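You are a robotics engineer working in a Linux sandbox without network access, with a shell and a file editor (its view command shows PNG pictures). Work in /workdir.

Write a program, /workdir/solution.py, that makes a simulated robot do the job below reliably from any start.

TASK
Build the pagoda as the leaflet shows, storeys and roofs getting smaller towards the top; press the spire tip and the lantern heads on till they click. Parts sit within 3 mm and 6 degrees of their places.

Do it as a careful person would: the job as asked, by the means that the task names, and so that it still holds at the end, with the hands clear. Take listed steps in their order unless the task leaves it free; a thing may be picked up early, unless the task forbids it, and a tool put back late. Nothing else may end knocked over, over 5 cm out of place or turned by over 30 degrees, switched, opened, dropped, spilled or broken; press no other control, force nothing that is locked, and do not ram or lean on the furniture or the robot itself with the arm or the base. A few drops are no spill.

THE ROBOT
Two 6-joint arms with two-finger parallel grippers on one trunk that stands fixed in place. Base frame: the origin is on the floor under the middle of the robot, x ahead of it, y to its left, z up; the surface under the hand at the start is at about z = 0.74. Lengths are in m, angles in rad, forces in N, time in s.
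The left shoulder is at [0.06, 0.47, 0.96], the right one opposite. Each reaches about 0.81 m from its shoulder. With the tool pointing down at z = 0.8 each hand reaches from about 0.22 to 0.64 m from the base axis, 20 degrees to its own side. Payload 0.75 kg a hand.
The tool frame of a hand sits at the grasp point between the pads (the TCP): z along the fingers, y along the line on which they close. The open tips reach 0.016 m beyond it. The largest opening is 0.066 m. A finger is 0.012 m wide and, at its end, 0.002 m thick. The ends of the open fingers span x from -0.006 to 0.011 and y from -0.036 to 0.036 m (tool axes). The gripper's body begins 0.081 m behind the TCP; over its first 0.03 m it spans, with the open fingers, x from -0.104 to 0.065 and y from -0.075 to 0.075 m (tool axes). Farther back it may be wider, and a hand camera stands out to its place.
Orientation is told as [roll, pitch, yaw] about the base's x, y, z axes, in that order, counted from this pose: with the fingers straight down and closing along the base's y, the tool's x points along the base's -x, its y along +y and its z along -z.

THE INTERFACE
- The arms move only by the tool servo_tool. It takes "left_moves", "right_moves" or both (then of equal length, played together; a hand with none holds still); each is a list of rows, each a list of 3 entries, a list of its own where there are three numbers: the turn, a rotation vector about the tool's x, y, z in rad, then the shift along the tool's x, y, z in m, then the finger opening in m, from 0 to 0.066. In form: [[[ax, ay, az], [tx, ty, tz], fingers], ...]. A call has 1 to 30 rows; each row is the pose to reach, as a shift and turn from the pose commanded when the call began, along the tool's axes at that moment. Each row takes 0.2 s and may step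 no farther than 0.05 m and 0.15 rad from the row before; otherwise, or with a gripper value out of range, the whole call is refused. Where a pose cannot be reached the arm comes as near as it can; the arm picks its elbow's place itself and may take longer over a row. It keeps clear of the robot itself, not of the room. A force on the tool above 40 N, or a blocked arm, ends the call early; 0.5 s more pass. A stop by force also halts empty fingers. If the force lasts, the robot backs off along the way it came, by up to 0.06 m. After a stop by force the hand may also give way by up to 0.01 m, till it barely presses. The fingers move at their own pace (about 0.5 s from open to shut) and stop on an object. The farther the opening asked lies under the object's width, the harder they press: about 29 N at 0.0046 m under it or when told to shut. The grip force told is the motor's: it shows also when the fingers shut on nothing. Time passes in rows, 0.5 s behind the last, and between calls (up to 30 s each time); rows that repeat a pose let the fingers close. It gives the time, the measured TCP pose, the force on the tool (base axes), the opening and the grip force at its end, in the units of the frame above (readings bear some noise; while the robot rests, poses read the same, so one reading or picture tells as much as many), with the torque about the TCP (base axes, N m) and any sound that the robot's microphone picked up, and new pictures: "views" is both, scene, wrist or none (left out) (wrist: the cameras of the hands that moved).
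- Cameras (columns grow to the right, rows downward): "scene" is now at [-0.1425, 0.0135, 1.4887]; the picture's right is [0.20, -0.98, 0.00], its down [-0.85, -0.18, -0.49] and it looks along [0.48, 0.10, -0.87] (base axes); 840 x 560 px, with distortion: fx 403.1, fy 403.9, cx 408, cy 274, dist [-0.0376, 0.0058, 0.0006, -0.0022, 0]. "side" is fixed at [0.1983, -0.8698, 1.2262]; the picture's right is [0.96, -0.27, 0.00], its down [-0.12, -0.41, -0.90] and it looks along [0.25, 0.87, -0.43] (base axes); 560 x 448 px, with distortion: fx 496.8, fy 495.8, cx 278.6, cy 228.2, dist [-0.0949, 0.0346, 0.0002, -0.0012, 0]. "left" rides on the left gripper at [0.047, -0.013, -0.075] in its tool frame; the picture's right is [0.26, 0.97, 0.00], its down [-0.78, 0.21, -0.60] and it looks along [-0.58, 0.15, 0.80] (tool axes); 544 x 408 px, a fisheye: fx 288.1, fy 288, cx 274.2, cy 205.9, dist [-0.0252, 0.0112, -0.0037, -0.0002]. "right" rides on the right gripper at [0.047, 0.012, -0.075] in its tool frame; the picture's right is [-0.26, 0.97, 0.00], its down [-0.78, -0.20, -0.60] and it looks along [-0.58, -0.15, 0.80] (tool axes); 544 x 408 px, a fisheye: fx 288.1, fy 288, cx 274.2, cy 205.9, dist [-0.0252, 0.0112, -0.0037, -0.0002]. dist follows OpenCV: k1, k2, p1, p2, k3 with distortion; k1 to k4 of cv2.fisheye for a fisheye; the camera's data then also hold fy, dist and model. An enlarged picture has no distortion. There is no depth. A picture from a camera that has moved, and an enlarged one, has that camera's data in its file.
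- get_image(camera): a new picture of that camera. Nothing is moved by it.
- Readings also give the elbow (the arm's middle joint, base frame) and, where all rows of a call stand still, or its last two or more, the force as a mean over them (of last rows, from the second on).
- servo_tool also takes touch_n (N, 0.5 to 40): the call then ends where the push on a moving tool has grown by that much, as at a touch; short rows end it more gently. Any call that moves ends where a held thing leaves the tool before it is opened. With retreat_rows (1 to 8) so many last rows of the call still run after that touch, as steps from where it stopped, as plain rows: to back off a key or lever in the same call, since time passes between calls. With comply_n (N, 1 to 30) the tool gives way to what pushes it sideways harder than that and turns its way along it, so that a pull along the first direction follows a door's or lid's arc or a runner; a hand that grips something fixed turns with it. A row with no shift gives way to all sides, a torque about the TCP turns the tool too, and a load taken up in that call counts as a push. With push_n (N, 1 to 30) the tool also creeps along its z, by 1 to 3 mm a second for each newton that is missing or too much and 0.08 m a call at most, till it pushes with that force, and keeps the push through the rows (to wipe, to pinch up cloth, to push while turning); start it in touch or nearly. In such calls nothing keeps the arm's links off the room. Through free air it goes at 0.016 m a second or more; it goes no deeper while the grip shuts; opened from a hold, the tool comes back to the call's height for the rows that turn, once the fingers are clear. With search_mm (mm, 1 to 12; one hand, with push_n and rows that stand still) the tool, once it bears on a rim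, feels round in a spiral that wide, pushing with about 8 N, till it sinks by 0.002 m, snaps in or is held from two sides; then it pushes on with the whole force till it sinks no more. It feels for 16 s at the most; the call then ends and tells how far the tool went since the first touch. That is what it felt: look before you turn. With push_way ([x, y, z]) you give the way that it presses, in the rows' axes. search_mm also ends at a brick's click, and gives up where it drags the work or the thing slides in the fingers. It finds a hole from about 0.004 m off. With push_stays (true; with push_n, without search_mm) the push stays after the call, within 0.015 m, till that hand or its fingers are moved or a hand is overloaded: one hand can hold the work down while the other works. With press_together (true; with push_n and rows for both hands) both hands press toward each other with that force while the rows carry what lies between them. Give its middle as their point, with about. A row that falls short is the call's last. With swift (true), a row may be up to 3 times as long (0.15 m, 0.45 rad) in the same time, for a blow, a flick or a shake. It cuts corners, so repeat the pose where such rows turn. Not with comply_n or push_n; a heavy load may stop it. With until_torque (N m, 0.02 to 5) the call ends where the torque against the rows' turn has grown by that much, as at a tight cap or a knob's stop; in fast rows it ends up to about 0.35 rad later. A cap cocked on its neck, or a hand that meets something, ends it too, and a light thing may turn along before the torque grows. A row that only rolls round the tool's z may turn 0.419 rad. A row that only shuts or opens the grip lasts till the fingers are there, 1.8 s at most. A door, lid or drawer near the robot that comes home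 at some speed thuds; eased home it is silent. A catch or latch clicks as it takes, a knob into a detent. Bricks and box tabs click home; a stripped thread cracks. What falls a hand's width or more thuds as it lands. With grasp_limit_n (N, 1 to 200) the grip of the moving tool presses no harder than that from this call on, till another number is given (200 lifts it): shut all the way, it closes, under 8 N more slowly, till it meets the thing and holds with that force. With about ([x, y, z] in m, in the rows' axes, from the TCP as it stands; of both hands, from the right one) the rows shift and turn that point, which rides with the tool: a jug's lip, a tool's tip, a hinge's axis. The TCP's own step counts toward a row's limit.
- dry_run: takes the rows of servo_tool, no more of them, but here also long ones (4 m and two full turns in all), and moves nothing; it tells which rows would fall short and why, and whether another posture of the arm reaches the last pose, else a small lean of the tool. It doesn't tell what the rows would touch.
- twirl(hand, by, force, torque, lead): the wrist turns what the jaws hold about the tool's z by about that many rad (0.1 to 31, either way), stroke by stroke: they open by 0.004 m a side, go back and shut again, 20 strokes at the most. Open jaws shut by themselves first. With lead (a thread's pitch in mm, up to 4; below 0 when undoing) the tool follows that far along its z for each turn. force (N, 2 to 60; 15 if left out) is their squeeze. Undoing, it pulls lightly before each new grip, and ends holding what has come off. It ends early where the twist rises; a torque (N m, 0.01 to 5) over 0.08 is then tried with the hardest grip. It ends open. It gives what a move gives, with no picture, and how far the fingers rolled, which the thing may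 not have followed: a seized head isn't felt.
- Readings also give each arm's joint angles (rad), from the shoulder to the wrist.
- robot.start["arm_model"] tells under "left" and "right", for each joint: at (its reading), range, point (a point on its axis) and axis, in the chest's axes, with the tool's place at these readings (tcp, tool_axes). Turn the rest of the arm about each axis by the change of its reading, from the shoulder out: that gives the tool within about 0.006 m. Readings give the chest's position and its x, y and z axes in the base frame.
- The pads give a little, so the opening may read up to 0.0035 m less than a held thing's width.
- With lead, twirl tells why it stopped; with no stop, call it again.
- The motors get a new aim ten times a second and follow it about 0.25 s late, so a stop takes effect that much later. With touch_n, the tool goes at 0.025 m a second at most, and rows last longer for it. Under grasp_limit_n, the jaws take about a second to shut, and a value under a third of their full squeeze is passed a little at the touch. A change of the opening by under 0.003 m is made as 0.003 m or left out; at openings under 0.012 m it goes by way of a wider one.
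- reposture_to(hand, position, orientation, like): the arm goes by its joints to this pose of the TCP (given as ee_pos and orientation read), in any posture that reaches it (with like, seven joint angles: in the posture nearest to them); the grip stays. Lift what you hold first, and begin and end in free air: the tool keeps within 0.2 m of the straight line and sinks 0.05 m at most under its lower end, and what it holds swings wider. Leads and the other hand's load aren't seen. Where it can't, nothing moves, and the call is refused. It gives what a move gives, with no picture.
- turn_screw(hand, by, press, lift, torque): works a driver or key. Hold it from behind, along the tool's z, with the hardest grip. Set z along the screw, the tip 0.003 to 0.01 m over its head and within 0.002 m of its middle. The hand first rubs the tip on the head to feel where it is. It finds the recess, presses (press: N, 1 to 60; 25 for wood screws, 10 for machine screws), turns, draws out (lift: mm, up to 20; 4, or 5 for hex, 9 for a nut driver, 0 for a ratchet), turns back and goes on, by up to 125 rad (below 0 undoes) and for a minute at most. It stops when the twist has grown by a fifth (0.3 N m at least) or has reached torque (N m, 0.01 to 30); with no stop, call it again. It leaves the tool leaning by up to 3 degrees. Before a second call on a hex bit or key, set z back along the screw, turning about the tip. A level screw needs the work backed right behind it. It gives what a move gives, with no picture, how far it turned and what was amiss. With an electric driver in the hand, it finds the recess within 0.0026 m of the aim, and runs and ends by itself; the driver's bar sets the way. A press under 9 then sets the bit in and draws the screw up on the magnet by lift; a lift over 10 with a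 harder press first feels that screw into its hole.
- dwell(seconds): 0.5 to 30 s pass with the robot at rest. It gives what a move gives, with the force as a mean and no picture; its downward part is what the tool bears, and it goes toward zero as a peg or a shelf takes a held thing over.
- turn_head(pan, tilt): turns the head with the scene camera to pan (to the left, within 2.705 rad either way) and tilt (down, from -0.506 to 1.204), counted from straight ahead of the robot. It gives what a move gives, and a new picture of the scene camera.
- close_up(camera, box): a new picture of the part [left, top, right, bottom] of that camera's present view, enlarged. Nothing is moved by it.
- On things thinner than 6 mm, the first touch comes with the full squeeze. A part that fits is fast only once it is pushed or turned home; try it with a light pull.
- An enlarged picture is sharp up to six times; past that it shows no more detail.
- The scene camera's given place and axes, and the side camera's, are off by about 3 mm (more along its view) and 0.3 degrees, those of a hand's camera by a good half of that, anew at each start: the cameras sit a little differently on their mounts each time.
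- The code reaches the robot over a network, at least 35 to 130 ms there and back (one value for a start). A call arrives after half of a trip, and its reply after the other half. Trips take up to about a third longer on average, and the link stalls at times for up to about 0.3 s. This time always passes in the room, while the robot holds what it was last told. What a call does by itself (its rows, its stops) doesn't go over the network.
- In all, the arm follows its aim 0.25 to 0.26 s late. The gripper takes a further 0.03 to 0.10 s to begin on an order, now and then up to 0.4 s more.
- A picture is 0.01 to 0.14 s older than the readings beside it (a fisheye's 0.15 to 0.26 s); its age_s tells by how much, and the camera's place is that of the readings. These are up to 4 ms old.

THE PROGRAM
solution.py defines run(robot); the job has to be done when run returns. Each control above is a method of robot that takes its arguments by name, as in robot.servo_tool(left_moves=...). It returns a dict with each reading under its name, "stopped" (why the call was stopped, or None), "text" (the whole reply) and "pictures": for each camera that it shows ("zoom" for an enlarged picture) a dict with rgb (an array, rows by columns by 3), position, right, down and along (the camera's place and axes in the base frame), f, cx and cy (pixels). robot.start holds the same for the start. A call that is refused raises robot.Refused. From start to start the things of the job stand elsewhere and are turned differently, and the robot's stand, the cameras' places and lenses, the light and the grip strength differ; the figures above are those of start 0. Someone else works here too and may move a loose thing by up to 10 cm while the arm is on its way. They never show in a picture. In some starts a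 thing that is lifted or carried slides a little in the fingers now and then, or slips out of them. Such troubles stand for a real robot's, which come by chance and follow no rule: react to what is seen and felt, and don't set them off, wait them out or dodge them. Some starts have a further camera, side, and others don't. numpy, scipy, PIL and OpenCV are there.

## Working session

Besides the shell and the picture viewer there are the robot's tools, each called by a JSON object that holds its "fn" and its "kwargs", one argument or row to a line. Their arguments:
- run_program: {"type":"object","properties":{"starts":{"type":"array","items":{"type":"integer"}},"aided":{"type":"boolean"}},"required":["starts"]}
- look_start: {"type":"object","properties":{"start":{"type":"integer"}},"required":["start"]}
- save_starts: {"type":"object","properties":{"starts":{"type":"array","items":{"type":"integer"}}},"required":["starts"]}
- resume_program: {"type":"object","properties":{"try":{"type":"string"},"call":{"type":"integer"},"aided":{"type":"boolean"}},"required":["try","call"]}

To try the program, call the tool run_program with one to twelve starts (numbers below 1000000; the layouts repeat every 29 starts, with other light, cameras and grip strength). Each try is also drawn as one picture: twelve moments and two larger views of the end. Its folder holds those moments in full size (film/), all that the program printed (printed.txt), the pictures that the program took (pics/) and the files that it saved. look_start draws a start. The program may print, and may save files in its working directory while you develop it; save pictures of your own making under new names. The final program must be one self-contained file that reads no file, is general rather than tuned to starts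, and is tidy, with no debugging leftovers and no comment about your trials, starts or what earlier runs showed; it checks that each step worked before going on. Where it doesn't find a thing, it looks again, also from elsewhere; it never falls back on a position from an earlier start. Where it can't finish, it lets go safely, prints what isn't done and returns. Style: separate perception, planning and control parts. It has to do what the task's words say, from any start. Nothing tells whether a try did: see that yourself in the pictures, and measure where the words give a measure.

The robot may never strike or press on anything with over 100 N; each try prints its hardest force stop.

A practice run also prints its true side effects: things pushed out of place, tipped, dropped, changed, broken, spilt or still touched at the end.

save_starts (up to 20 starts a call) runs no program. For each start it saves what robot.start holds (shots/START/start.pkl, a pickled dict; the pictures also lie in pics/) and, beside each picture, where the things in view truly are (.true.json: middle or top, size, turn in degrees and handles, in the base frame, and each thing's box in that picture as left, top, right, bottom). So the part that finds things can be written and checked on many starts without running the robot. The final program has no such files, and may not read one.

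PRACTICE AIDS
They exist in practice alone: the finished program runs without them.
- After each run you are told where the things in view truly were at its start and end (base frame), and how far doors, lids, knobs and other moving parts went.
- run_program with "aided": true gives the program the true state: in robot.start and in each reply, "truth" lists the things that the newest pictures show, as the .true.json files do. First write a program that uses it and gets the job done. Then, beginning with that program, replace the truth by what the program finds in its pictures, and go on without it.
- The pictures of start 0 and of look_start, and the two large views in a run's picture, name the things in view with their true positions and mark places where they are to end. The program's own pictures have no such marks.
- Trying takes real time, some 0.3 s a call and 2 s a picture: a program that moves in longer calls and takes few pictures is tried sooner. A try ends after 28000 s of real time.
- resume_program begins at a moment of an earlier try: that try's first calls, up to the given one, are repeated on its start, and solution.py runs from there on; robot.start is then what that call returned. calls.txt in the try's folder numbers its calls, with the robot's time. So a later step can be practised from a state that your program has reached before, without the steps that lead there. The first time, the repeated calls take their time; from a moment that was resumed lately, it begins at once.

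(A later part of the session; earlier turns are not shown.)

```bash
cd /workdir && cat src/s3_world.py
```

```text
FIXTURES = ("leaflet", "roof tray", "parts tray")
# Things are searched for in this order, each group among what the groups before it leave unexplained.
SEARCH_ORDER = (("base",), ("leaflet",), ("roof tray", "parts tray"), tuple(f"roof {n}" for n in range(1, 6)),
                tuple(f"storey {n}" for n in range(1, 6)), ("spire", "ring 1", "ring 2", "ring 3", "tip"),
                ("stairs", "head 1", "head 2", "post 1", "post 2"))
WORK_AREA = np.array([[0.15, -0.8], [1.0, 1.1]])
JOINT_ERROR = np.diag((np.array([0.7, 0.7, 0.9, 1.5, 2.0, 4.5]) * DEG) ** 2)
TOOL_ERROR = spread(1.2, 1.2, 1.2, 0.3, 0.3, 0.3)
PINCH = np.array([3.6, 0, 11]) * MM
FOREARM_SHAPE = Shape().solid(rectangle(90, 90, -30), rectangle(90, 90, 330))


def kind_of(name):
    return KINDS.get(name) or KINDS[name.rsplit(" ", 1)[0]]


class World:
    """What is known of the arms, the cameras and the things on the table, and how pictures change it."""

    def __init__(self, cameras):
        self.belief = Belief()
        self.things, self.table = set(), WORK_AREA
        self.opening, self.hands, self.last_seen_from = {}, {}, {}
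        self.belief.put("scene", None, np.eye(4), spread(3, 3, 4, 0.3, 0.3, 0.3))
        for side, (tool, camera) in cameras.items():
            self.belief.put(f"{side} arm", None, tool, JOINT_ERROR)
            self.belief.put(f"{side} hand", f"{side} arm", np.eye(4), TOOL_ERROR)
            self.belief.put(side, f"{side} hand", invert(tool) @ camera, spread(1.2, 1.2, 2, 0.15, 0.15, 0.15))
            self.last_seen_from[side] = tool
        self.pose = self.belief.pose

    def read_arm(self, side, q, opening):
        self.belief.read_joints(side, q)
        if abs(opening - self.opening.get(side, -1)) > 0.2 * MM:
            self.opening[side], self.hands[side] = opening, hand_shape(opening)

    def joints(self, side):
        return inverse(side, self.pose(f"{side} hand"))

    def age_arms(self):
        """What is known of a hand's error holds only near the posture it was learnt in."""
        for side in SIDES:
            tool = forward(side, self.belief.readings[side])
            way = untwist(invert(self.last_seen_from[side]) @ tool)
            distance = norm(way[:3]) + 0.1 * norm(way[3:])
            if distance > 0.3 * MM:
                self.belief.fade(f"{side} hand", np.exp(-(distance / 0.25) ** 2 / 2 - 0.003), TOOL_ERROR)
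                self.last_seen_from[side] = tool

    def held(self, side):
        return next((name for name in self.things if self.belief.parent[name] == f"{side} hand"), None)

    def mounted(self, name):
        return name in self.things and self.belief.parent[name] == "base"

    def grasp(self, side, name, grip):
        """The fingers have closed on a part: it is now between their middles and square to them."""
        hand = f"{side} hand"
        self.belief.attach(name, hand)
        off = untwist(invert(grip @ shift(*PINCH)) @ invert(self.belief.local[name]) @ shift(*PINCH))
        centred = invert(grip @ shift(*PINCH) @ twist(off * [1, 0, 1, 0, 1, 0]) @ shift(*-PINCH))
        self.belief.loosen(name, self.in_hand(name, 0.3, 3, 0.3, 3, 1, 3))
        self.belief.constrain(hand, name, centred, self.in_hand(name, 30, 0.25, 30, 0.7, 30, 0.5))

    def in_hand(self, name, *deviations):
        """Covariance of a held part from deviations in the tool's axes, about the fingertips."""
        carry = adjoint(invert(self.belief.local[name]) @ shift(*PINCH))
        return carry @ spread(*deviations) @ carry.T

    def on_floor(self, name, *deviations):
        """Covariance of a part from deviations in the base's axes."""
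        carry = adjoint(invert(self.pose(name)) @ shift(*self.pose(name)[:3, 3]))
        return carry @ spread(*deviations) @ carry.T

    def rest_on_floor(self, name):
        """A part that was let go has sunk into its nearest rest."""
        pose, kind = self.pose(name), kind_of(name)
        rest = max(kind.rests, key=lambda each: -abs(each[2, 2] - pose[2, 2]))
        if abs(rest[2, 2]) < 0.9:
            pose = pose @ spin(2, np.arctan2(-pose[2, 1], -pose[2, 0]))
        footing = pose @ invert(rest)
        height = self.floor(footing[None, :2, 3])[0]
        self.set_down(name, shift(*footing[:2, 3], height) @ spin(2, np.arctan2(footing[1, 0], footing[0, 0])), rest)

    def seat(self, name, support, seat):
        """A part that was let go has sunk into its seat."""
        self.belief.attach(name, "base")
        self.belief.local[name] = invert(self.pose("base")) @ self.pose(support) @ seat
        self.belief.loosen(name, spread(5, 5, 5, 5, 5, 5))
        self.belief.constrain(support, name, seat, spread(0.3, 0.3, 1.0, 0.4, 0.4, 1))
        self.belief.loosen("base", spread(0.3, 0.3, 0, 0, 0, 0.2))

    def floor(self, places):
        """Height of the table, a tray or the base at places (x, y)."""
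        points = np.c_[places, np.zeros(len(places))]
        height = np.full(len(places), TABLE)
        for name, half, y, z in (("roof tray", (170, 135), 0, 6), ("parts tray", (160, 130), 0, 6),
                                 ("base", (83, 88), 0, 14), ("base", (42, 42), 25, 30)):
            if name in self.things:
                local = apply(invert(self.pose(name)), points + TABLE * UP)[:, :2] / MM - [0, y]
                height[(abs(local) < half).all(1)] = TABLE + z * MM
        return height

    def screens(self, view, point, radius, skip=()):
        """The shapes that may hide a ball given in the camera's axes, with their poses and margins."""
        to_camera = invert(self.pose(view.camera))
        found = [(kind_of(name).shape, to_camera @ self.pose(name), -0.8 * MM)
                 for name in sorted(self.things) if name not in skip]
        for side in SIDES:
            own = side == view.camera
            found.append((self.hands[side], to_camera @ self.pose(f"{side} hand"), (0.5 if own else 2.5) * MM))
            found += [] if own else [(FOREARM_SHAPE, to_camera @ frame, 0.0)
                                     for frame in links(side, self.joints(side))[1:3]]
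        near = []
        for shape, pose, grow in found:
            centre = spot(pose, shape.centre)
            along = np.clip(centre @ point / (point @ point), 0, 1)
            if norm(centre - along * point) < shape.radius + radius:
                near.append((shape, pose, grow))
        return near

    @contextlib.contextmanager
    def imagining(self, side, tool):
        """For a moment, believes the hand to be elsewhere."""
        real = self.belief.local[f"{side} arm"]
        self.belief.local[f"{side} arm"] = tool @ invert(self.belief.local[f"{side} hand"])
        yield
        self.belief.local[f"{side} arm"] = real

    def outline(self, view, name):
        shape, pose = kind_of(name).shape, invert(self.pose(view.camera)) @ self.pose(name)
        return Outline(view, shape, pose, self.screens(view, spot(pose, shape.centre), shape.radius, [name]))

    def calibrate(self, view):
        """Finds where a hand's camera sits, from the open fingers in its picture."""
        side = view.camera
        pose, jacobian = self.belief.relative(side, f"{side} hand")
        cov = jacobian @ self.belief.cov @ jacobian.T + spread(0.15, 0.15, 0.15, 0.03, 0.03, 0.03)
        match = best_match(view, self.hands[side], pose, cov, [])
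        if match and match.support > 0.25:
            self.belief.absorb(jacobian, cov, untwist(invert(pose) @ match.pose), match.information)

    def match(self, view, name, doubt=0.0):
        """Looks for a thing near where it is believed to be; doubt widens the search."""
        shape = kind_of(name).shape
        pose, jacobian = self.belief.relative(view.camera, name)
        cov = jacobian @ self.belief.cov @ jacobian.T + spread(0.12, 0.12, 0.12, 0.1, 0.1, 0.1) + doubt
        screens = self.screens(view, spot(pose, shape.centre), shape.radius, [name])
        return best_match(view, shape, pose, cov, screens), pose, jacobian, cov

    def observe(self, view, name, least=0.4, doubtful=False):
        """Updates the belief from one thing in a picture. Returns the match, or None if it isn't convincing.

        A doubtful thing may have been nudged or have slid in the fingers, so it is also looked for farther off.
        """
        self.age_arms()
        match, pose, jacobian, cov = self.match(view, name)
        if doubtful:
            held = (self.belief.parent[name] or "").endswith("hand")
            doubt = self.in_hand(name, 3, 0.5, 3, 2, 8, 1) if held else self.on_floor(name, 4, 4, 0.3, 0.5, 0.5, 5)
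            wider = self.match(view, name, doubt)
            if wider[0] and wider[0].support > max(least, match.support + 0.08 if match else 0):
                self.belief.loosen(name, doubt)
                match, pose, jacobian, cov = wider
        if match is None or match.support < least or match.surprise > 60:
            return None
        self.belief.absorb(jacobian, cov, untwist(invert(pose) @ match.pose), match.information)
        return match

    def update(self, view, doubtful=()):
        """Observes the things that a picture should show. Returns those it shows, and those plainly missing."""
        outlines = {name: self.outline(view, name) for name in sorted(self.things)}
        seen, missing = set(), set()
        for name, outline in sorted(outlines.items(), key=lambda entry: -len(entry[1])):
            if len(outline) >= 12 and self.observe(view, name, doubtful=name in doubtful):
                seen.add(name)
            elif len(outline) >= 25 and len(outline) > 0.6 * outline.total:
                missing.add(name)
        return seen, missing

    def set_down(self, name, footing, rest):
        """Enters a thing that rests on the floor at footing, known only roughly along the floor."""
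        self.belief.put(name, None, footing @ rest, kind_of(name).looseness(rest, 8))
        self.things.add(name)

    def floor_grid(self, view, step, height=0.0):
        """A grid of places over the table, where the picture shows them, and whether it does."""
        places = np.stack(np.meshgrid(*[np.arange(a, b, step) for a, b in self.table.T]), -1)
        points = np.c_[places.reshape(-1, 2), self.floor(places.reshape(-1, 2)) + height]
        seen = apply(invert(self.pose(view.camera)), points).reshape(*places.shape[:2], 3)
        return places, view.pixels(seen), view.shows(seen)

    def find_table(self, view):
        """The table is the largest patch of the colour that prevails in front of the robot."""
        places, pixels, shown = self.floor_grid(view, 0.005)
        hues, light = lookup(view.hues(), pixels), lookup(view.rgb, pixels).mean(-1)
        near = shown & (abs(places - [0.5, 0.15]) < [0.18, 0.55]).all(-1) & (light > 40)
        samples = hues[near][::20]
        wood = samples[(norm(samples[:, None] - samples, axis=-1) < 0.09).sum(1).argmax()]
        alike = shown & (norm(hues - wood, axis=-1) < 0.16)
        alike &= light > 0.55 * np.median(light[alike])
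        labels = cv2.connectedComponents(cv2.morphologyEx(alike.astype(np.uint8), cv2.MORPH_OPEN, np.ones((3, 3))))[1]
        top = labels == np.bincount(labels[labels > 0]).argmax()
        xs, ys = places[0, top.sum(0) > 0.1 * top.sum(0).max(), 0], places[top.sum(1) > 0.1 * top.sum(1).max(), 0, 1]
        self.table = np.array([[xs.min(), ys.min()], [xs.max(), ys.max()]])

    def colour_cast(self, view, hues, free):
        """How the hues of this picture differ from the nominal ones, judged by the bare table and trays."""
        places, pixels, shown = self.floor_grid(view, 0.01)
        shown &= lookup(free, pixels) > 0
        raised = self.floor(places[shown]) > TABLE
        casts = lookup(hues, pixels)[shown] - np.where(raised[:, None], HUES["tray"][:2], HUES["wood"][:2])
        casts = casts[::1 + len(casts) // 600]
        agreeing = norm(casts[:, None] - casts, axis=-1) < 0.07
        return casts[agreeing[agreeing.sum(1).argmax()]].mean(0) if len(casts) else np.zeros(2)

    def seeds(self, view, kind, like, free, count):
        """Places on the floor where the picture has a patch of the kind's colour that nothing known explains."""
        radius = kind.shape.radius
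        height = spot(kind.rests[0], kind.shape.centre)[2]
        places, pixels, shown = self.floor_grid(view, np.clip(radius / 5, 0.003, 0.02), height)
        if not shown.any():
            return []
        distance = np.median(norm(np.c_[places[shown], np.full(shown.sum(), TABLE)] - self.pose(view.camera)[:3, 3],
                                  axis=1))
        width = 0.4 * radius * view.focal[0] / distance
        shrink = max(1.0, width / 4)
        small = cv2.resize(np.dstack([like, free]), None, fx=1 / shrink, fy=1 / shrink, interpolation=cv2.INTER_AREA)
        near, around = (lookup(cv2.GaussianBlur(small, (0, 0), k * width / shrink), pixels / shrink) for k in (1, 3))
        score = shown * (near[..., 0] - (radius < 0.04) * near[..., 1] * around[..., 0] / (around[..., 1] + 0.01))
        places, score, found = places[score > 0.03], score[score > 0.03], []
        while len(score) and len(found) < count:
            found.append(places[score.argmax()])
            apart = norm(places - found[-1], axis=1) > 0.75 * radius
            places, score = places[apart], score[apart]
        return found

    def candidates(self, view, kind, like, seeds, rests, draws):
        """Fits of a kind at its seeds, as (score, footing, rest)."""
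        shape, to_camera, found = kind.shape, invert(self.pose(view.camera)), []
        core = shape.centre + 0.7 * (shape.outline(np.array([1.0, 0, 0]))[0] - shape.centre)
        for place in seeds:
            footing = shift(*place, self.floor(place[None])[0] if shape.radius < 0.1 else TABLE)
            screens = self.screens(view, spot(to_camera @ footing, shape.centre), 1.5 * shape.radius)
            tries = []
            for rest in rests:
                folds = kind.folds if abs(rest[2, 2]) > 0.99 else 1
                headings = 1 if kind is KINDS["leaflet"] else ROUND // folds
                cov = kind.looseness(rest, 0.24 * shape.radius / MM)
                for yaw in spin(2, np.arange(headings) * 2 * np.pi / ROUND):
                    tries += [(score, pose, blur, rest, cov) for score, pose, blur in
                              guesses(view, shape, to_camera @ footing @ yaw @ rest, cov, screens, 2, draws)]
            for _, pose, blur, rest, cov in sorted(tries, key=lambda entry: -entry[0])[:5]:
                match = refine(view, shape, pose, pose, cov, screens, blur)
                if match and match.visible > 0.4:
                    colour = lookup(like, view.pixels(apply(match.pose, core))[None]).mean()
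                    score = match.support * min(1.0, 0.3 + 2 * colour) * min(1.0, 0.4 + match.visible)
                    found.append((score, invert(to_camera) @ match.pose @ invert(rest), rest))
        return found

    def unexplained(self, view, names):
        """The pixels over the table that neither these things nor the hands fill."""
        mask = np.zeros(view.size[::-1], np.float32)

        def fill(points, value):
            points = points[view.shows(points, -view.size.max())]
            if len(points) > 2:
                cv2.fillConvexPoly(mask, cv2.convexHull(view.pixels(points).astype(np.int32)), value)

        places = self.floor_grid(view, 0.01)[0].reshape(-1, 2)
        fill(apply(invert(self.pose(view.camera)), np.c_[places, np.full(len(places), TABLE)]), 1)
        shapes = [(kind_of(name).shape, name) for name in names] + [(self.hands[s], f"{s} hand") for s in SIDES]
        for shape, node in shapes:
            for corners in shape.pieces:
                fill(apply(self.belief.relative(view.camera, node)[0], corners), 0)
        return mask

    def overlaps(self, kind, pose):
        """Whether a thing at this pose would stand inside another."""
        core = apply(pose, kind.shape.centre + 0.7 * (kind.shape.corners - kind.shape.centre))
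        core = np.vstack([core, core.mean(0)])
        for name in self.things:
            other = kind_of(name)
            if name.endswith("tray"):
                if "tray" in kind.colours and norm((self.pose(name) - pose)[:2, 3]) < 0.2:
                    return True
            elif other.shape.distance(apply(invert(self.pose(name)), core)).min() < -1.5 * MM:
                return True
        return False

    def detect_group(self, view, hues, missing, effort):
        """Enters the best fits for the missing things of one group; tells whether there was any."""
        free = self.unexplained(view, [name for name in self.things if not name.endswith("tray")
                                       and (name != "base" or effort < 2)])
        balanced, found, before = hues - self.colour_cast(view, hues, free).astype(np.float32), [], len(self.things)
        for kind in dict.fromkeys(map(kind_of, missing)):
            like = likeness(balanced, kind.colours, 1.5 if effort else 1.0).astype(np.float32) * free
            rests = kind.rests if effort == 2 else kind.rests[:kind.usual]
            count = (3 if kind.shape.radius > 0.1 else 8 + len(missing)) * (2 if effort else 1)
            seeds = self.seeds(view, kind, like, free, count)
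            found += [(*entry, kind) for entry in self.candidates(view, kind, like, seeds, rests,
                                                                  3000 if effort == 1 else 1000)]
        found.sort(key=lambda entry: -entry[0])
        least = 0.45 if effort else 0.6
        for score, footing, rest, kind in found:
            name = next((name for name in missing if kind_of(name) is kind and name not in self.things), None)
            if name and score > least and not self.overlaps(kind, footing @ rest):
                height = self.floor(footing[None, :2, 3])[0] if kind.shape.radius < 0.1 else TABLE
                yaw = np.arctan2(footing[1, 0], footing[0, 0])
                self.set_down(name, shift(*footing[:2, 3], height) @ spin(2, yaw), rest)
                self.observe(view, name, 0.2)
                least = max(least, 0.7 * score)
        return len(self.things) > before

    def detect(self, view, wanted, efforts=(0, 1)):
        """Searches a picture for things. Effort 1 takes colours less strictly; effort 2 also tries all rests."""
        hues = view.hues()
        for effort, group in itertools.product(efforts, SEARCH_ORDER):
            while missing := [name for name in group if name in wanted and name not in self.things]:
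                if not self.detect_group(view, hues, missing, effort):
                    break
```

```bash
cd /workdir && cat src/s4_planning.py
```

```text
# ======================================================================================================
# Planning
# ======================================================================================================

HOVER = 0.035
FAR = 0.03
HOP_COST = 3.0
PARKED = {side: inverse(side, shift(0.1, 0.78 * sign, 1.1) @ spin(2, 1.45 * sign) @ TOOL_DOWN)
          for side, sign in zip(SIDES, (1, -1))}
FOREARM_BALLS = np.array([[0, 0, z, 0.045] for z in np.linspace(0, FOREARM, 6)])
ROBOT_BODY = Shape().solid(*[rectangle(500, 1300, z, x=-75) for z in (0, 835)])
for shoulder in SHOULDER.values():
    ROBOT_BODY.solid(*[rectangle(190, 190, z, y=shoulder[1] / MM, x=shoulder[0] / MM) for z in (835, 1000)])


@dataclass
class Step:
    """A step of the leaflet. The part engages `depth` above its seat on the support."""
    part: str
    support: str
    seat: np.ndarray
    depth: float
    fit: str


def leaflet_steps():
    def step(part, support, x, y, z, depth, fit="rest"):
        return Step(part, support, shift(x * MM, y * MM, z * MM), depth * MM, fit)

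    steps = [step("stairs", "base", 0, -30.5, 6, 8)]
    steps += [step(f"post {n}", "base", x, -68, 6, 8) for n, x in ((1, -62), (2, 62))]
    steps += [step(f"head {n}", f"post {n}", 0, 0, 30, 9, "click") for n in (1, 2)]
    for n in range(1, 6):
        steps.append(step(f"storey {n}", f"roof {n - 1}", 0, 0, 22, 10) if n > 1 else
                     step("storey 1", "base", 0, 25, 30, 10))
        steps.append(step(f"roof {n}", f"storey {n}", 0, 0, 14, 10))
    steps.append(step("spire", "roof 5", 0, 0, 24, 14))
    steps += [step(f"ring {n}", "spire", 0, 0, 2 + 12 * n, 60 - 12 * n, "thread") for n in (1, 2, 3)]
    return steps + [step("tip", "spire", 0, 0, 52, 10, "click")]


def raised(pose, height):
    return shift(z=height) @ pose


def standoff(kind, grips):
    """How far the tool has to draw back from a grip to be clear of the part."""
    return np.maximum(HOVER, 0.03 - apply(invert(grips), kind.shape.corners)[..., 2].min(-1))


def levelled(kind, pose):
    """A round part that lies, turned about its own axis so that its y axis is level."""
    if kind.folds < ROUND or abs(pose[2, 2]) > 0.9:
        return pose
    return pose @ spin(2, np.arctan2(pose[2, 1], pose[2, 0]))


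def seat_pose(world, step):
    """Where a part is to end: on its support, and as near to its place on the base as the play allows."""
    seat, base = world.pose(step.support) @ step.seat, world.pose("base")
    yaw = np.arctan2(*(base[:3, :2].T @ seat[:3, 0])[::-1])
    if kind_of(step.part).folds == 4:
        seat = seat @ spin(2, -np.clip((yaw + np.pi / 4) % (np.pi / 2) - np.pi / 4, -0.6 * DEG, 0.6 * DEG))
    return seat


def posture_cost(side, tools):
    """How awkward tool poses are for an arm; infinite where it can't take them."""
    q = inverse(side, tools)
    bend, lean = q[..., 2] - CRANK, np.arccos(np.clip(-tools[..., 2, 2], -1, 1))
    sight = np.arccos(np.clip(0.47 * tools[..., 2, 0] - 0.88 * tools[..., 2, 2], -1, 1))
    cost = ((lean / 0.7) ** 2 + (tools[..., 2, 1] / 0.15) ** 2 + (sight / 1.2) ** 4 + (0.5 / (bend + 1e-6)) ** 3
            + (q[..., 3] / 1.5) ** 2 + (0.35 / (q[..., 4] + 1e-6)) ** 2 + (q[..., 5] / 2.7) ** 10)
    possible = (bend > 0.33) & (q[..., 4] > 0.3) & ((q > JOINT_LOW + 0.2) & (q < JOINT_HIGH - 0.2)).all(-1)
    return np.where(possible, cost, np.inf)


def gaps(world, side, q, probes, skip=(), extra=()):
    """For each posture, how far the arm keeps from the table and from each thing, the latter counted up to FAR."""
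    frames = links(side, q)
    centres = np.concatenate([apply(frames[-1], probes[:, :3]), apply(frames[2], FOREARM_BALLS[:, :3])], 1)
    radii = np.broadcast_to(np.r_[probes[:, 3], FOREARM_BALLS[:, 3]], centres.shape[:2])
    found = [(centres[..., 2] - TABLE - radii).min(1)]
    things = [(kind_of(name).shape, world.pose(name)) for name in world.things if name not in skip]
    low, high = (centres - radii[..., None]).min(0), (centres + radii[..., None]).max(0)
    for shape, pose in [*things, *extra, (ROBOT_BODY, np.eye(4))]:
        corners = apply(pose, shape.corners)
        close = np.maximum(corners.min(0) - high, low - corners.max(0)).max(-1) < FAR
        points, radius = centres[:, close], radii[:, close]
        gap = np.maximum(corners.min(0) - points, points - corners.max(0)).max(-1) - radius
        near = gap < FAR
        gap[near] = np.maximum(gap[near], shape.distance(apply(invert(pose), points[near])) - radius[near])
        found.append(gap.min(1, initial=FAR))
    return np.array(found).T


def carried_probes(world, side, opening):
    """Balls in the tool's axes that cover the hand and what it holds."""
    probes, name = hand_probes(opening), world.held(side)
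    if name is None:
        return probes
    shape = kind_of(name).shape
    points = apply(world.belief.local[name], shape.points[::1 + len(shape.points) // 50])
    return np.vstack([probes, np.c_[points, np.full(len(points), MM)]])


def densify(side, postures, stride, turn):
    """Adds postures in between, so that the tool's steps stay under a stride and a turn."""
    dense = [postures[0]]
    for a, b in zip(postures, postures[1:]):
        tools = forward(side, np.linspace(a, b, 9))
        steps = invert(tools[:-1]) @ tools[1:]
        angle = np.arccos(np.clip((np.trace(steps, axis1=1, axis2=2) - 2) / 2, -1, 1))
        count = np.ceil(8 * max(norm(steps[:, :3, 3], axis=1).max() / stride, angle.max() / turn, 1e-3))
        dense += list(np.linspace(a, b, int(count) + 1)[1:])
    return np.array(dense)


def transit(world, side, goal, opening):
    """Joint angles along a short way to the goal that keeps clear of everything."""
    start, chance = world.joints(side), np.random.default_rng(0)
    probes, skip = carried_probes(world, side, max(opening, world.opening[side])), [world.held(side)]

    def lifted(q, height):
        tool, via = forward(side, q), q.copy()
        via[:3] = inverse(side, raised(tool, max(0.0, height - tool[2, 3])))[:3]
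        via[2] = max(via[2], CRANK + 0.3)
        via[4] = np.clip(q[4] + q[1] + q[2] - via[1] - via[2], 0.3, 2.0)
        return via

    options = [[start, goal]]
    for height in np.arange(0.82, 1.2, 0.04):
        first, last = lifted(start, height), lifted(goal, height)
        options += [[start, first, goal], [start, last, goal], [start, first, last, goal]]
        for _ in range(12):
            middle = (first + last) / 2 + chance.normal(size=6) * [0.25, 0.3, 0.35, 0, 0.3, 0]
            options.append([start, first, np.clip(middle, [-2, -1.2, 0.5, -3, 0.3, -3], JOINT_HIGH - 0.2), last, goal])
    lengths = [norm(np.diff(option, axis=0) * [5, 5, 3, 1, 1, 0.3], axis=1).sum() + 0.1 * len(option)
               for option in options]
    best = -np.inf, None
    for index in np.argsort(lengths):
        path = densify(side, options[index], 0.012, 0.1)
        gap = gaps(world, side, path, probes, skip)
        gone = np.r_[0, np.cumsum(norm(np.diff(forward(side, path)[:, :3, 3], axis=0), axis=1))][:, None]
        wanted = np.minimum(gap[0] + 0.25 * gone, gap[-1] + 0.25 * (gone[-1] - gone)) - 2 * MM
        spare = (gap - np.minimum(wanted, np.r_[0.07, np.full(gap.shape[1] - 1, 0.025)])).min()
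        best = max(best, (spare, index))
        if spare >= 0:
            break
    return np.array(options[best[1]])


def free_places(world, name):
    """Footings on the table and the trays with room for the part, where both arms come nearest."""
    cell, origin = 0.002, world.table[0]
    free = np.zeros(((world.table[1] - origin) / cell).astype(int)[::-1], np.uint8)
    free[8:-8, 8:-8] = 1
    for other in world.things - {name} - {world.held(side) for side in SIDES}:
        for piece in kind_of(other).shape.pieces[other.endswith("tray"):]:
            cells = (apply(world.pose(other), piece)[:, :2] - origin) / cell
            cv2.fillConvexPoly(free, cv2.convexHull(cells.round().astype(np.int32)), 0)
    room = cv2.distanceTransform(free, cv2.DIST_L2, 5) * cell - 0.9 * kind_of(name).shape.radius
    rows, columns = np.nonzero(room > 0.008)
    places = origin + cell * np.c_[columns, rows]
    merit = 2 * np.minimum(room[rows, columns], 0.03) - np.max([norm(places - at[:2], axis=1)
                                                                for at in SHOULDER.values()], 0)
    found = []
    while len(places) and len(found) < 40:
        found.append(places[merit.argmax()])
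        apart = norm(places - found[-1], axis=1) > 0.035
        places, merit = places[apart], merit[apart]
    return np.array([shift(*place, z) for place, z in zip(found, world.floor(np.array(found)))])


@dataclass
class Hold:
    """A hand at a part: the part's pose, the tool's pose in the part's axes, and the opening to come and go with."""
    side: str
    pose: np.ndarray
    grip: np.ndarray
    opening: float


class Route:
    """The easiest way to bring a part to its seat: in one go, or putting it down on the way to change the grip.

    The states are the seat, the part's present pose and poses on the floor. Their costs for each hand and grip
    are first judged by the arm's posture alone; those on the best way are then checked for room, until all are.
    """

    def __init__(self, world, name, seat, lift):
        self.world, self.name, self.kind = world, name, kind_of(name)
        holder = next((side for side in SIDES if world.held(side) == name), None)
        self.grips = self.kind.grips
        if holder:
            self.grips = np.vstack([self.grips, [invert(world.belief.local[name])]])
        self.local = self.kind.turns @ self.grips[:, None]
        self.poses = np.array([seat, levelled(self.kind, world.pose(name))])
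        self.lifts = {0: lift}
        self.costs = np.vstack([self.posture_costs(pose[None], self.lifts.get(k, HOVER)).min(-1)
                                for k, pose in enumerate(self.poses)])
        self.holds = {}
        if holder:
            self.costs[1] = np.inf
            self.costs[1, SIDES.index(holder), -1], self.holds[1] = 0, None
        self.cost, self.legs = self.solve()
        if self.cost > 2 * HOP_COST:
            self.add_stations()
            self.cost, self.legs = self.solve()

    def posture_costs(self, poses, lift):
        """Costs by pose, hand, grip and turn, for poses that differ only along the floor."""
        attitude = poses[0] @ self.local
        usable = (attitude[..., 2, 2] < 0.1) & (abs(attitude[..., 2, 1]) < 0.45)
        tools = poses[:, None] @ self.local[usable]
        backed = tools.copy()
        backed[..., 3] -= tools[..., 2] * standoff(self.kind, self.local[usable])[:, None]
        costs = np.full((len(poses), 2) + usable.shape, np.inf, np.float32)
        for hand, side in enumerate(SIDES):
            costs[:, hand, usable] = np.max([posture_cost(side, each) for each in (tools, backed, raised(tools, lift))], 0)
        return costs

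    def add_stations(self):
        footings = free_places(self.world, self.name)
        for rest in self.kind.rests[:2] if len(footings) else ():
            upright = rest[2, 2] > 0.99
            if upright and self.name == "spire":
                continue
            yaws = spin(2, np.arange(ROUND // self.kind.folds if upright else ROUND) * 2 * np.pi / ROUND)
            poses = (footings[:, None] @ yaws @ rest).reshape(-1, 4, 4)
            self.poses = np.vstack([self.poses, poses])
            self.costs = np.vstack([self.costs, self.posture_costs(poses, HOVER).min(-1) + 1.5 * (not upright)])

    def check(self, state):
        """Adds the cost of cramped room to a state, and keeps the best turn and opening for each grip."""
        pose, lift = self.poses[state], self.lifts.get(state, HOVER)
        postures = self.posture_costs(pose[None], lift)[0]
        openings = [min(self.kind.width + extra * MM, 0.066) for extra in (11, 6)]
        costs = np.stack([postures] * len(openings), -1)
        for (hand, side), (k, opening) in itertools.product(enumerate(SIDES), enumerate(openings)):
            usable = postures[hand] < 12
            costs[hand, ~usable, k] = np.inf
            if usable.any():
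                gap = np.min([gaps(self.world, side, inverse(side, raised(pose @ self.local[usable], height)),
                                   hand_probes(opening), [self.name], [(self.kind.shape, pose)])
                              for height in (0, lift / 2)], 0)
                costs[hand, usable, k] += np.where(gap > 0.6 * MM, (2 * MM / gap) ** 2, np.inf).sum(1)
        costs = costs.reshape(2, len(self.grips), -1)
        self.costs[state] = costs.min(-1) + np.nan_to_num(self.costs[state] - postures.min(-1), posinf=0)
        self.holds[state] = [[Hold(side, pose, self.local[grip, best // len(openings)], openings[best % len(openings)])
                              for grip, best in enumerate(costs[hand].argmin(-1))] for hand, side in enumerate(SIDES)]

    def solve(self):
        """The total cost, and the legs as (state from, state to, hand, grip)."""
        while True:
            costs = self.costs.reshape(len(self.costs), -1)
            ahead = [np.r_[0, np.full(len(costs) - 1, np.inf)]]
            for _ in range(3):
                ahead.append((costs + (costs + ahead[-1][:, None]).min(0)).min(1) + HOP_COST)
                ahead[-1][0] = 0
                total, ahead[-1][1] = ahead[-1][1], np.inf
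            if np.isinf(total):
                return total, []
            legs, state = [], 1
            for rest in ahead[-2::-1]:
                if state:
                    target, grip = np.unravel_index((costs[state] + costs + rest[:, None]).argmin(), costs.shape)
                    legs.append((state, target, *divmod(grip, len(self.grips))))
                    state = target
            unchecked = {state for leg in legs for state in leg[:2]} - set(self.holds)
            if not unchecked:
                return total, legs
            for state in unchecked:
                self.check(state)

    def first_leg(self):
        """How to take the part (None if it is held), how to put it down, and whether that is on its seat."""
        source, target, hand, grip = self.legs[0]
        return self.holds[source] and self.holds[source][hand][grip], self.holds[target][hand][grip], target == 0


def viewpoint(world, view, tool, name):
    """A tool pose near this one from which the hand's camera sees as much of a thing as the load lets it."""
    side = view.camera
    tools = np.array([tool] + [shift(far * np.cos(angle), far * np.sin(angle), rise) @ tool
                               for far in (0.025, 0.05, 0.08, 0.11) for rise in (0, 0.03)
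                               for angle in np.arange(8) * np.pi / 4])
    gap = gaps(world, side, inverse(side, tools), carried_probes(world, side, world.opening[side]),
               [world.held(side)]).min(1)
    tools = tools[(np.isfinite(posture_cost(side, tools)) & (gap > 0.012)) | (np.arange(len(tools)) == 0)]
    merits = []
    for candidate in tools:
        with world.imagining(side, candidate):
            outline = world.outline(view, name)
        merits.append(min(len(outline) / outline.total, 0.7) - 3 * norm((candidate - tool)[:3, 3]))
    return tools[np.argmax(merits)]
```

```bash
cd /workdir && cat src/s5_control.py src/s6_job.py
```

```text
# ======================================================================================================
# Control
# ======================================================================================================

# How far each joint stays behind its aim after turning forwards, and backwards; refined while the arm works.
USUAL_LAG = np.array([[-5, 7, 4, -3, -3, -4], [5, 35, 14, 3, 2, 4]]) * 1e-3
STICKING = np.array([1.5, 1.0, 2.0, 3.0, 2.5, 4.0]) * 1e-3
RUN_UPS = np.array(list(itertools.product((-1, 1), repeat=6))) * np.array([8, 12, 10, 16, 18, 16]) * 1e-3
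JOINT_STIFFNESS = np.array([43.0, 265.0, 227.0, 10.4, 37.0, 10.4])


class Trouble(Exception):
    """Something isn't as believed. The cure is to back off and look again."""


def read_pose(reply, side):
    pose = shift(*reply[f"{side}_ee_pos"])
    pose[:3, :3] = Rotation.from_euler("xyz", reply[f"{side}_orientation"]).as_matrix()
    return pose @ TOOL_DOWN


class Arm:
    """Moves one arm. Its joints stick, so each is aimed beyond its goal by the lag it has in that direction."""

    def __init__(self, rig, side):
        self.rig, self.side, self.world = rig, side, rig.world
        self.aim, self.grip = self.reading, 0.066
        self.lags, self.backwards = USUAL_LAG.copy(), np.zeros(6, int)

    @property
    def reading(self):
        return self.world.belief.readings[self.side]

    @property
    def tool(self):
        return self.world.pose(f"{self.side} hand")

    @property
    def lag(self):
        return self.lags[self.backwards, range(6)]

    def reading_for(self, tool):
        belief = self.world.belief
        return inverse(self.side, tool @ invert(belief.local[f"{self.side} hand"])) - belief.offsets[self.side]

    def jacobian(self, point):
        return arm_jacobian(self.side, self.reading + self.world.belief.offsets[self.side], spot(self.tool, point))

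    def error(self, goal, point):
        """The way from the tool to a goal, for a point on the tool, in the base's axes."""
        return np.r_[spot(goal, point) - spot(self.tool, point), untwist(goal @ invert(self.tool))[3:]]

    def send(self, aims, grips=(), rests=2):
        """Plays joint aims, then finger openings, then rows at rest."""
        aims = list(densify(self.side, [self.aim, *aims], 0.035, 0.12)[1:])
        rows = [(aim, self.grip) for aim in aims] + [((aims or [self.aim])[-1], grip) for grip in grips]
        rows += rows[-1:] * rests
        for first in range(0, len(rows), 24):
            chunk, origin = rows[first:first + 24], invert(forward(self.side, self.aim))
            steps = [untwist(origin @ forward(self.side, aim)).tolist() for aim, _ in chunk]
            moves = [[step[3:], step[:3], float(grip)] for step, (_, grip) in zip(steps, chunk)]
            reply = self.rig.call("servo_tool", views="none", **{f"{self.side}_moves": moves})
            self.aim, self.grip = chunk[-1]
            if reply["stopped"] or "out of reach" in reply["text"]:
                self.aim = self.reading
                raise Trouble(f"the {self.side} arm was stopped: {reply['stopped'] or 'out of reach'}")

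    def set_aim(self, aim):
        """A short move by the joints, which is more exact than rows are."""
        pose = forward(self.side, aim) @ TOOL_DOWN
        reply = self.rig.call("reposture_to", hand=self.side, position=pose[:3, 3].tolist(),
                              orientation=Rotation.from_matrix(pose[:3, :3]).as_euler("xyz").tolist(),
                              like=self.rig.joint_angles[self.side])
        self.aim = aim
        if reply["stopped"]:
            self.aim = self.reading
            raise Trouble(f"the {self.side} arm was stopped: {reply['stopped']}")

    def aims_along(self, path):
        """Aims that lead through joint readings; a joint that turns back first takes up its slack."""
        aims, before, moved = [], self.reading, np.zeros(6, bool)
        for goal in path:
            moving = abs(goal - before) > STICKING
            self.backwards = np.where(moving, goal < before, self.backwards)
            if not aims:
                aims.append(self.aim + 0.8 * moving * (before - self.lag - self.aim))
            before, moved = np.where(moving, goal, before), moved | moving
            aims.append(np.where(moved, before - self.lag, self.aim))
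        return aims

    def travel(self, goal):
        """Goes to joint angles by a way that is clear."""
        postures = densify(self.side, transit(self.world, self.side, goal, self.grip), 0.03, 0.1)
        self.send(self.aims_along(self.reading_for(forward(self.side, postures[1:]))))

    def line(self, *goals, stride=0.008):
        """Goes in straight lines."""
        poses = [self.tool]
        for goal in goals:
            start = poses[-1]
            way = untwist(invert(start) @ goal)
            count = int(max(norm(way[:3]) / stride, norm(way[3:]) / 0.05)) + 1
            poses += [start @ twist(way * (k + 1) / count) for k in range(count)]
        self.send(self.aims_along(self.reading_for(np.array(poses[1:]))))

    def fingers(self, *openings):
        self.send([], openings, rests=1)

    def step(self, goal, learning=0.0):
        """A short move to joint readings; in free air it can teach the lags."""
        moving = abs(goal - self.reading) > STICKING
        self.set_aim(self.aims_along([goal])[-1])
        self.lags[self.backwards, range(6)] += learning * moving * (self.reading - goal)
        self.lags = np.clip(self.lags, USUAL_LAG - 0.025, USUAL_LAG + 0.025)

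    def approach(self, goal, point, onward, leeway):
        """Brings a point on the tool to its goal, ready to go on in the direction onward.

        Joints that slide come to rest more evenly than joints that are nudged, so each trial takes a run-up.
        """
        target = self.reading_for(goal)
        ahead = self.reading_for(shift(*0.01 * onward) @ goal) - target
        astray = norm(RUN_UPS @ self.jacobian(point)[:3].T - 0.009 * onward, axis=1)
        run_up = RUN_UPS[np.argmin(astray + 0.4 * np.maximum(0, -np.sign(RUN_UPS) * ahead).sum(1))]
        for trial in range(6):
            self.step(target - run_up, 0.5)
            self.step(target, 0.6 if trial else 0.9)
            if (abs(self.error(goal, point)) < leeway * (1 + 0.25 * trial)).all():
                break

    def lower(self, goal, point, stride=0.004):
        """Goes down to the goal in short steps, or until it meets something. Tells how far above it ends."""
        height, stuck = -self.error(goal, point)[2], 0
        while height > 1.2 * MM and stuck < 2:
            self.step(self.reading_for(raised(goal, max(height - stride - stuck * MM, 0))))
            before, height = height, -self.error(goal, point)[2]
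            stuck = stuck + 1 if before - height < MM else 0
        return height

    def press(self, point):
        """Pushes straight down, harder and harder, until a click is heard."""
        origin = spot(self.tool, point)
        for _ in range(12):
            reach = self.jacobian(point)[:3]
            give = reach / JOINT_STIFFNESS @ reach.T
            sideways = np.linalg.solve(give[:2, :2], 0.6 * (origin - spot(self.tool, point))[:2])
            self.send([self.aim + reach.T @ np.r_[sideways, -3.0] / JOINT_STIFFNESS], rests=1)
            if self.rig.clicked:
                return True
        return False

    def relax(self):
        """Takes the load off the joints without moving."""
        self.set_aim(self.reading - self.lags.mean(0))


class Rig:
    """The robot, with the world as its readings and pictures tell it."""

    def __init__(self, robot):
        self.robot, start, self.clicked, self.joint_angles = robot, robot.start, False, {}
        self.world = World({side: (read_pose(start, side), given_pose(start["pictures"][side])) for side in SIDES})
        self.take(start)
        self.arms = {side: Arm(self, side) for side in SIDES}
        self.views = {side: View(side, start["pictures"][side]) for side in SIDES}

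    def take(self, reply):
        for side in SIDES:
            if f"{side}_ee_pos" in reply:
                self.world.read_arm(side, inverse(side, read_pose(reply, side)), reply[f"{side}_grip_width"])
                self.joint_angles[side] = list(reply[f"{side}_joint angles"])
        self.clicked |= "click" in reply["text"]
        return reply

    def call(self, control, **arguments):
        try:
            return self.take(getattr(self.robot, control)(**arguments))
        except self.robot.Refused as refusal:
            raise Trouble(f"{control} was refused: {refusal}") from refusal

    def picture(self, camera):
        self.views[camera] = View(camera, self.call("get_image", camera=camera)["pictures"][camera])
        return self.views[camera]

    def close_up(self, camera, points, columns=1, rows=1):
        """An enlarged picture, in so many tiles, of the part of a camera's view that holds these points."""
        wide = self.views[camera]
        pixels = np.clip(wide.pixels(apply(invert(self.world.pose(camera)), points)), 0, wide.size)
        low, high, count = pixels.min(0), pixels.max(0), np.array([columns, rows])
        aspect = np.array([1.0, 2 / 3 if camera == "scene" else 1.0])
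        size = np.minimum(aspect * max(100, (((high - low) / count + 12) / aspect).max()), wide.size)
        tiles = []
        for index in itertools.product(range(columns), range(rows)):
            corner = np.clip(low + (high - low) * (np.array(index) + 0.5) / count - size / 2, 0, wide.size - size)
            box = [int(value) for value in np.r_[corner, corner + size]]
            tiles.append(self.call("close_up", camera=camera, box=box)["pictures"]["zoom"])
        return View(camera, mosaic(tiles))


# ======================================================================================================
# The job
# ======================================================================================================

EVERYTHING = sum(SEARCH_ORDER, ())


def leeway(kind, across, upright):
    """How exactly a part is to be placed, along and about the base's axes."""
    return np.array([across * MM, across * MM, upright * MM, DEG, DEG, (4 if kind.folds == ROUND else 0.5) * DEG])


class Builder:
    """Works through the leaflet: finds each part, brings it to its seat, and checks that it sits."""

    def __init__(self, robot):
        self.rig = Rig(robot)
        self.world, self.arms, self.steps = self.rig.world, self.rig.arms, leaflet_steps()

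    def build(self):
        self.begin()
        for _ in range(120):
            todo = self.todo()
            if not todo:
                break
            try:
                self.advance(todo[0])
            except Trouble as trouble:
                print(f"{todo[0].part}: {trouble}")
                self.recover()
        for side in SIDES:
            self.park(side)

    def todo(self):
        return [step for step in self.steps if not self.world.mounted(step.part)]

    def begin(self):
        for side in SIDES:
            self.world.calibrate(self.rig.views[side])
            self.arms[side].relax()
            self.park(side)
        picture = self.rig.call("turn_head", pan=0.15, tilt=0.9)["pictures"]["scene"]
        self.world.belief.local["scene"] = given_pose(picture)
        self.rig.views["scene"] = View("scene", picture)
        self.world.find_table(self.rig.views["scene"])
        self.world.detect(self.rig.views["scene"], ["base", "leaflet"])
        self.survey()

    def park(self, side):
        if abs(self.world.joints(side) - PARKED[side]).max() > 0.3:
            self.arms[side].travel(PARKED[side])

    def survey(self):
        world = self.world
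        (near, right), (far, left) = world.table
        corners = np.array([[x, y, TABLE] for x in (near, min(far, near + 0.65)) for y in (right, left)])
        view = self.rig.close_up("scene", corners, 3, 2)
        seen, missing = world.update(view)
        world.things -= missing
        world.detect(view, EVERYTHING)
        world.detect(view, EVERYTHING, (2,))

    def recover(self):
        for side in SIDES:
            self.park(side)
        self.survey()

    def look(self, side, *needed):
        seen, missing = self.world.update(self.rig.picture(side), doubtful=needed)
        for name in set(needed) - seen:
            raise Trouble(f"the {name} isn't where it was")
        return seen

    def look_closely(self, side, name, height):
        """An enlarged look at a small part in the hand and at what lies under it."""
        shape, pose = kind_of(name).shape, self.world.pose(name)
        if shape.radius < 0.035:
            points = np.vstack([apply(raised(pose, -drop), shape.corners) for drop in (0, height)])
            self.world.update(self.rig.close_up(side, points))

    def advance(self, step):
        """Does the next thing that brings a part nearer to its seat."""
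        world, name = self.world, step.part
        if name not in world.things:
            raise Trouble("it can't be found")
        route = Route(world, name, seat_pose(world, step), step.depth + 0.02)
        if not route.legs:
            raise Trouble("no grip leads to its seat")
        take, put, last = route.first_leg()
        self.park(SIDES[put.side == "left"])
        if take:
            self.pick(name, take)
        elif last:
            self.mount(step, put)
        else:
            self.put_down(name, put)

    def pick(self, name, hold):
        world, arm, kind = self.world, self.arms[hold.side], kind_of(name)
        grip = invert(world.pose(name)) @ hold.pose @ hold.grip

        def tool(back):
            return world.pose(name) @ grip @ shift(z=-back)

        back = standoff(kind, grip)
        arm.grip = hold.opening
        arm.travel(inverse(arm.side, tool(back)))
        for _ in range(3):
            self.look(arm.side, name)
            if norm(arm.error(tool(back), PINCH)[:3]) < 0.008:
                break
            arm.line(tool(back))
        above = back - 0.026
        arm.line(tool(above + 0.008))
        self.look(arm.side, name)
        arm.approach(tool(above), PINCH, tool(0)[:3, 2], leeway(kind, 1.0, 1.5))
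        for _ in range(3):
            arm.step(arm.reading_for(tool(0)))
            if (abs(arm.error(tool(0), PINCH)) < leeway(kind, 1.5, 1.2) * [1, 1, 1, 2, 2, 3]).all():
                break
        arm.fingers(*np.arange(hold.opening - 0.004, kind.width - 0.005, -0.004), 0, 0)
        if not -0.005 < world.opening[arm.side] - kind.width < 0.002:
            arm.fingers(hold.opening)
            arm.line(tool(back))
            raise Trouble("the fingers didn't close on it")
        world.grasp(arm.side, name, grip)
        arm.line(raised(arm.tool, HOVER))

    def release(self, arm, name, opening):
        grip = invert(self.world.belief.local[name])
        arm.relax()
        self.world.belief.attach(name, None)
        arm.fingers(*np.arange(kind_of(name).width, opening, 0.004), opening)
        arm.line(arm.tool @ shift(z=-standoff(kind_of(name), grip)), stride=0.006)

    def put_down(self, name, hold):
        world, arm, kind = self.world, self.arms[hold.side], kind_of(name)
        pose = hold.pose @ hold.grip @ world.belief.local[name]

        def tool(height):
            return raised(pose, height) @ invert(world.belief.local[name])

        arm.travel(inverse(arm.side, tool(HOVER)))
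        self.look(arm.side, name)
        arm.line(tool(0.007))
        arm.lower(tool(-0.008), PINCH)
        self.release(arm, name, hold.opening)
        world.rest_on_floor(name)
        self.look(arm.side, name)

    def mount(self, step, hold):
        world, arm, name, kind = self.world, self.arms[hold.side], step.part, kind_of(step.part)
        turn = hold.grip @ world.belief.local[name]

        def tool(height):
            return raised(seat_pose(world, step) @ turn, height) @ invert(world.belief.local[name])

        hover = step.depth + 0.02
        arm.travel(inverse(arm.side, viewpoint(world, self.rig.views[arm.side], tool(hover), step.support)))
        self.look(arm.side, name, step.support)
        arm.line(tool(hover), tool(step.depth + 0.009))
        self.look(arm.side)
        self.look_closely(arm.side, name, 0.02)
        for attempt in range(10):
            foot = world.belief.local[name][:3, 3]
            offset = shift(*(0.45 * MM * np.sqrt(attempt) * np.array([np.cos(2.4 * attempt), np.sin(2.4 * attempt)])))
            arm.approach(offset @ tool(step.depth + 0.002), foot, -UP, leeway(kind, 0.4, 1))
            height = arm.lower(offset @ tool(-0.004), foot) - 0.004
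            if height < step.depth - (0.0015 if step.fit == "click" else 0.004):
                break
            arm.line(tool(step.depth + 0.009))
            self.look(arm.side, name)
        else:
            raise Trouble("it doesn't go in")
        self.release(arm, name, hold.opening)
        world.seat(name, step.support, step.seat @ turn)
        self.look(arm.side)


def run(robot):
    Builder(robot).build()
```

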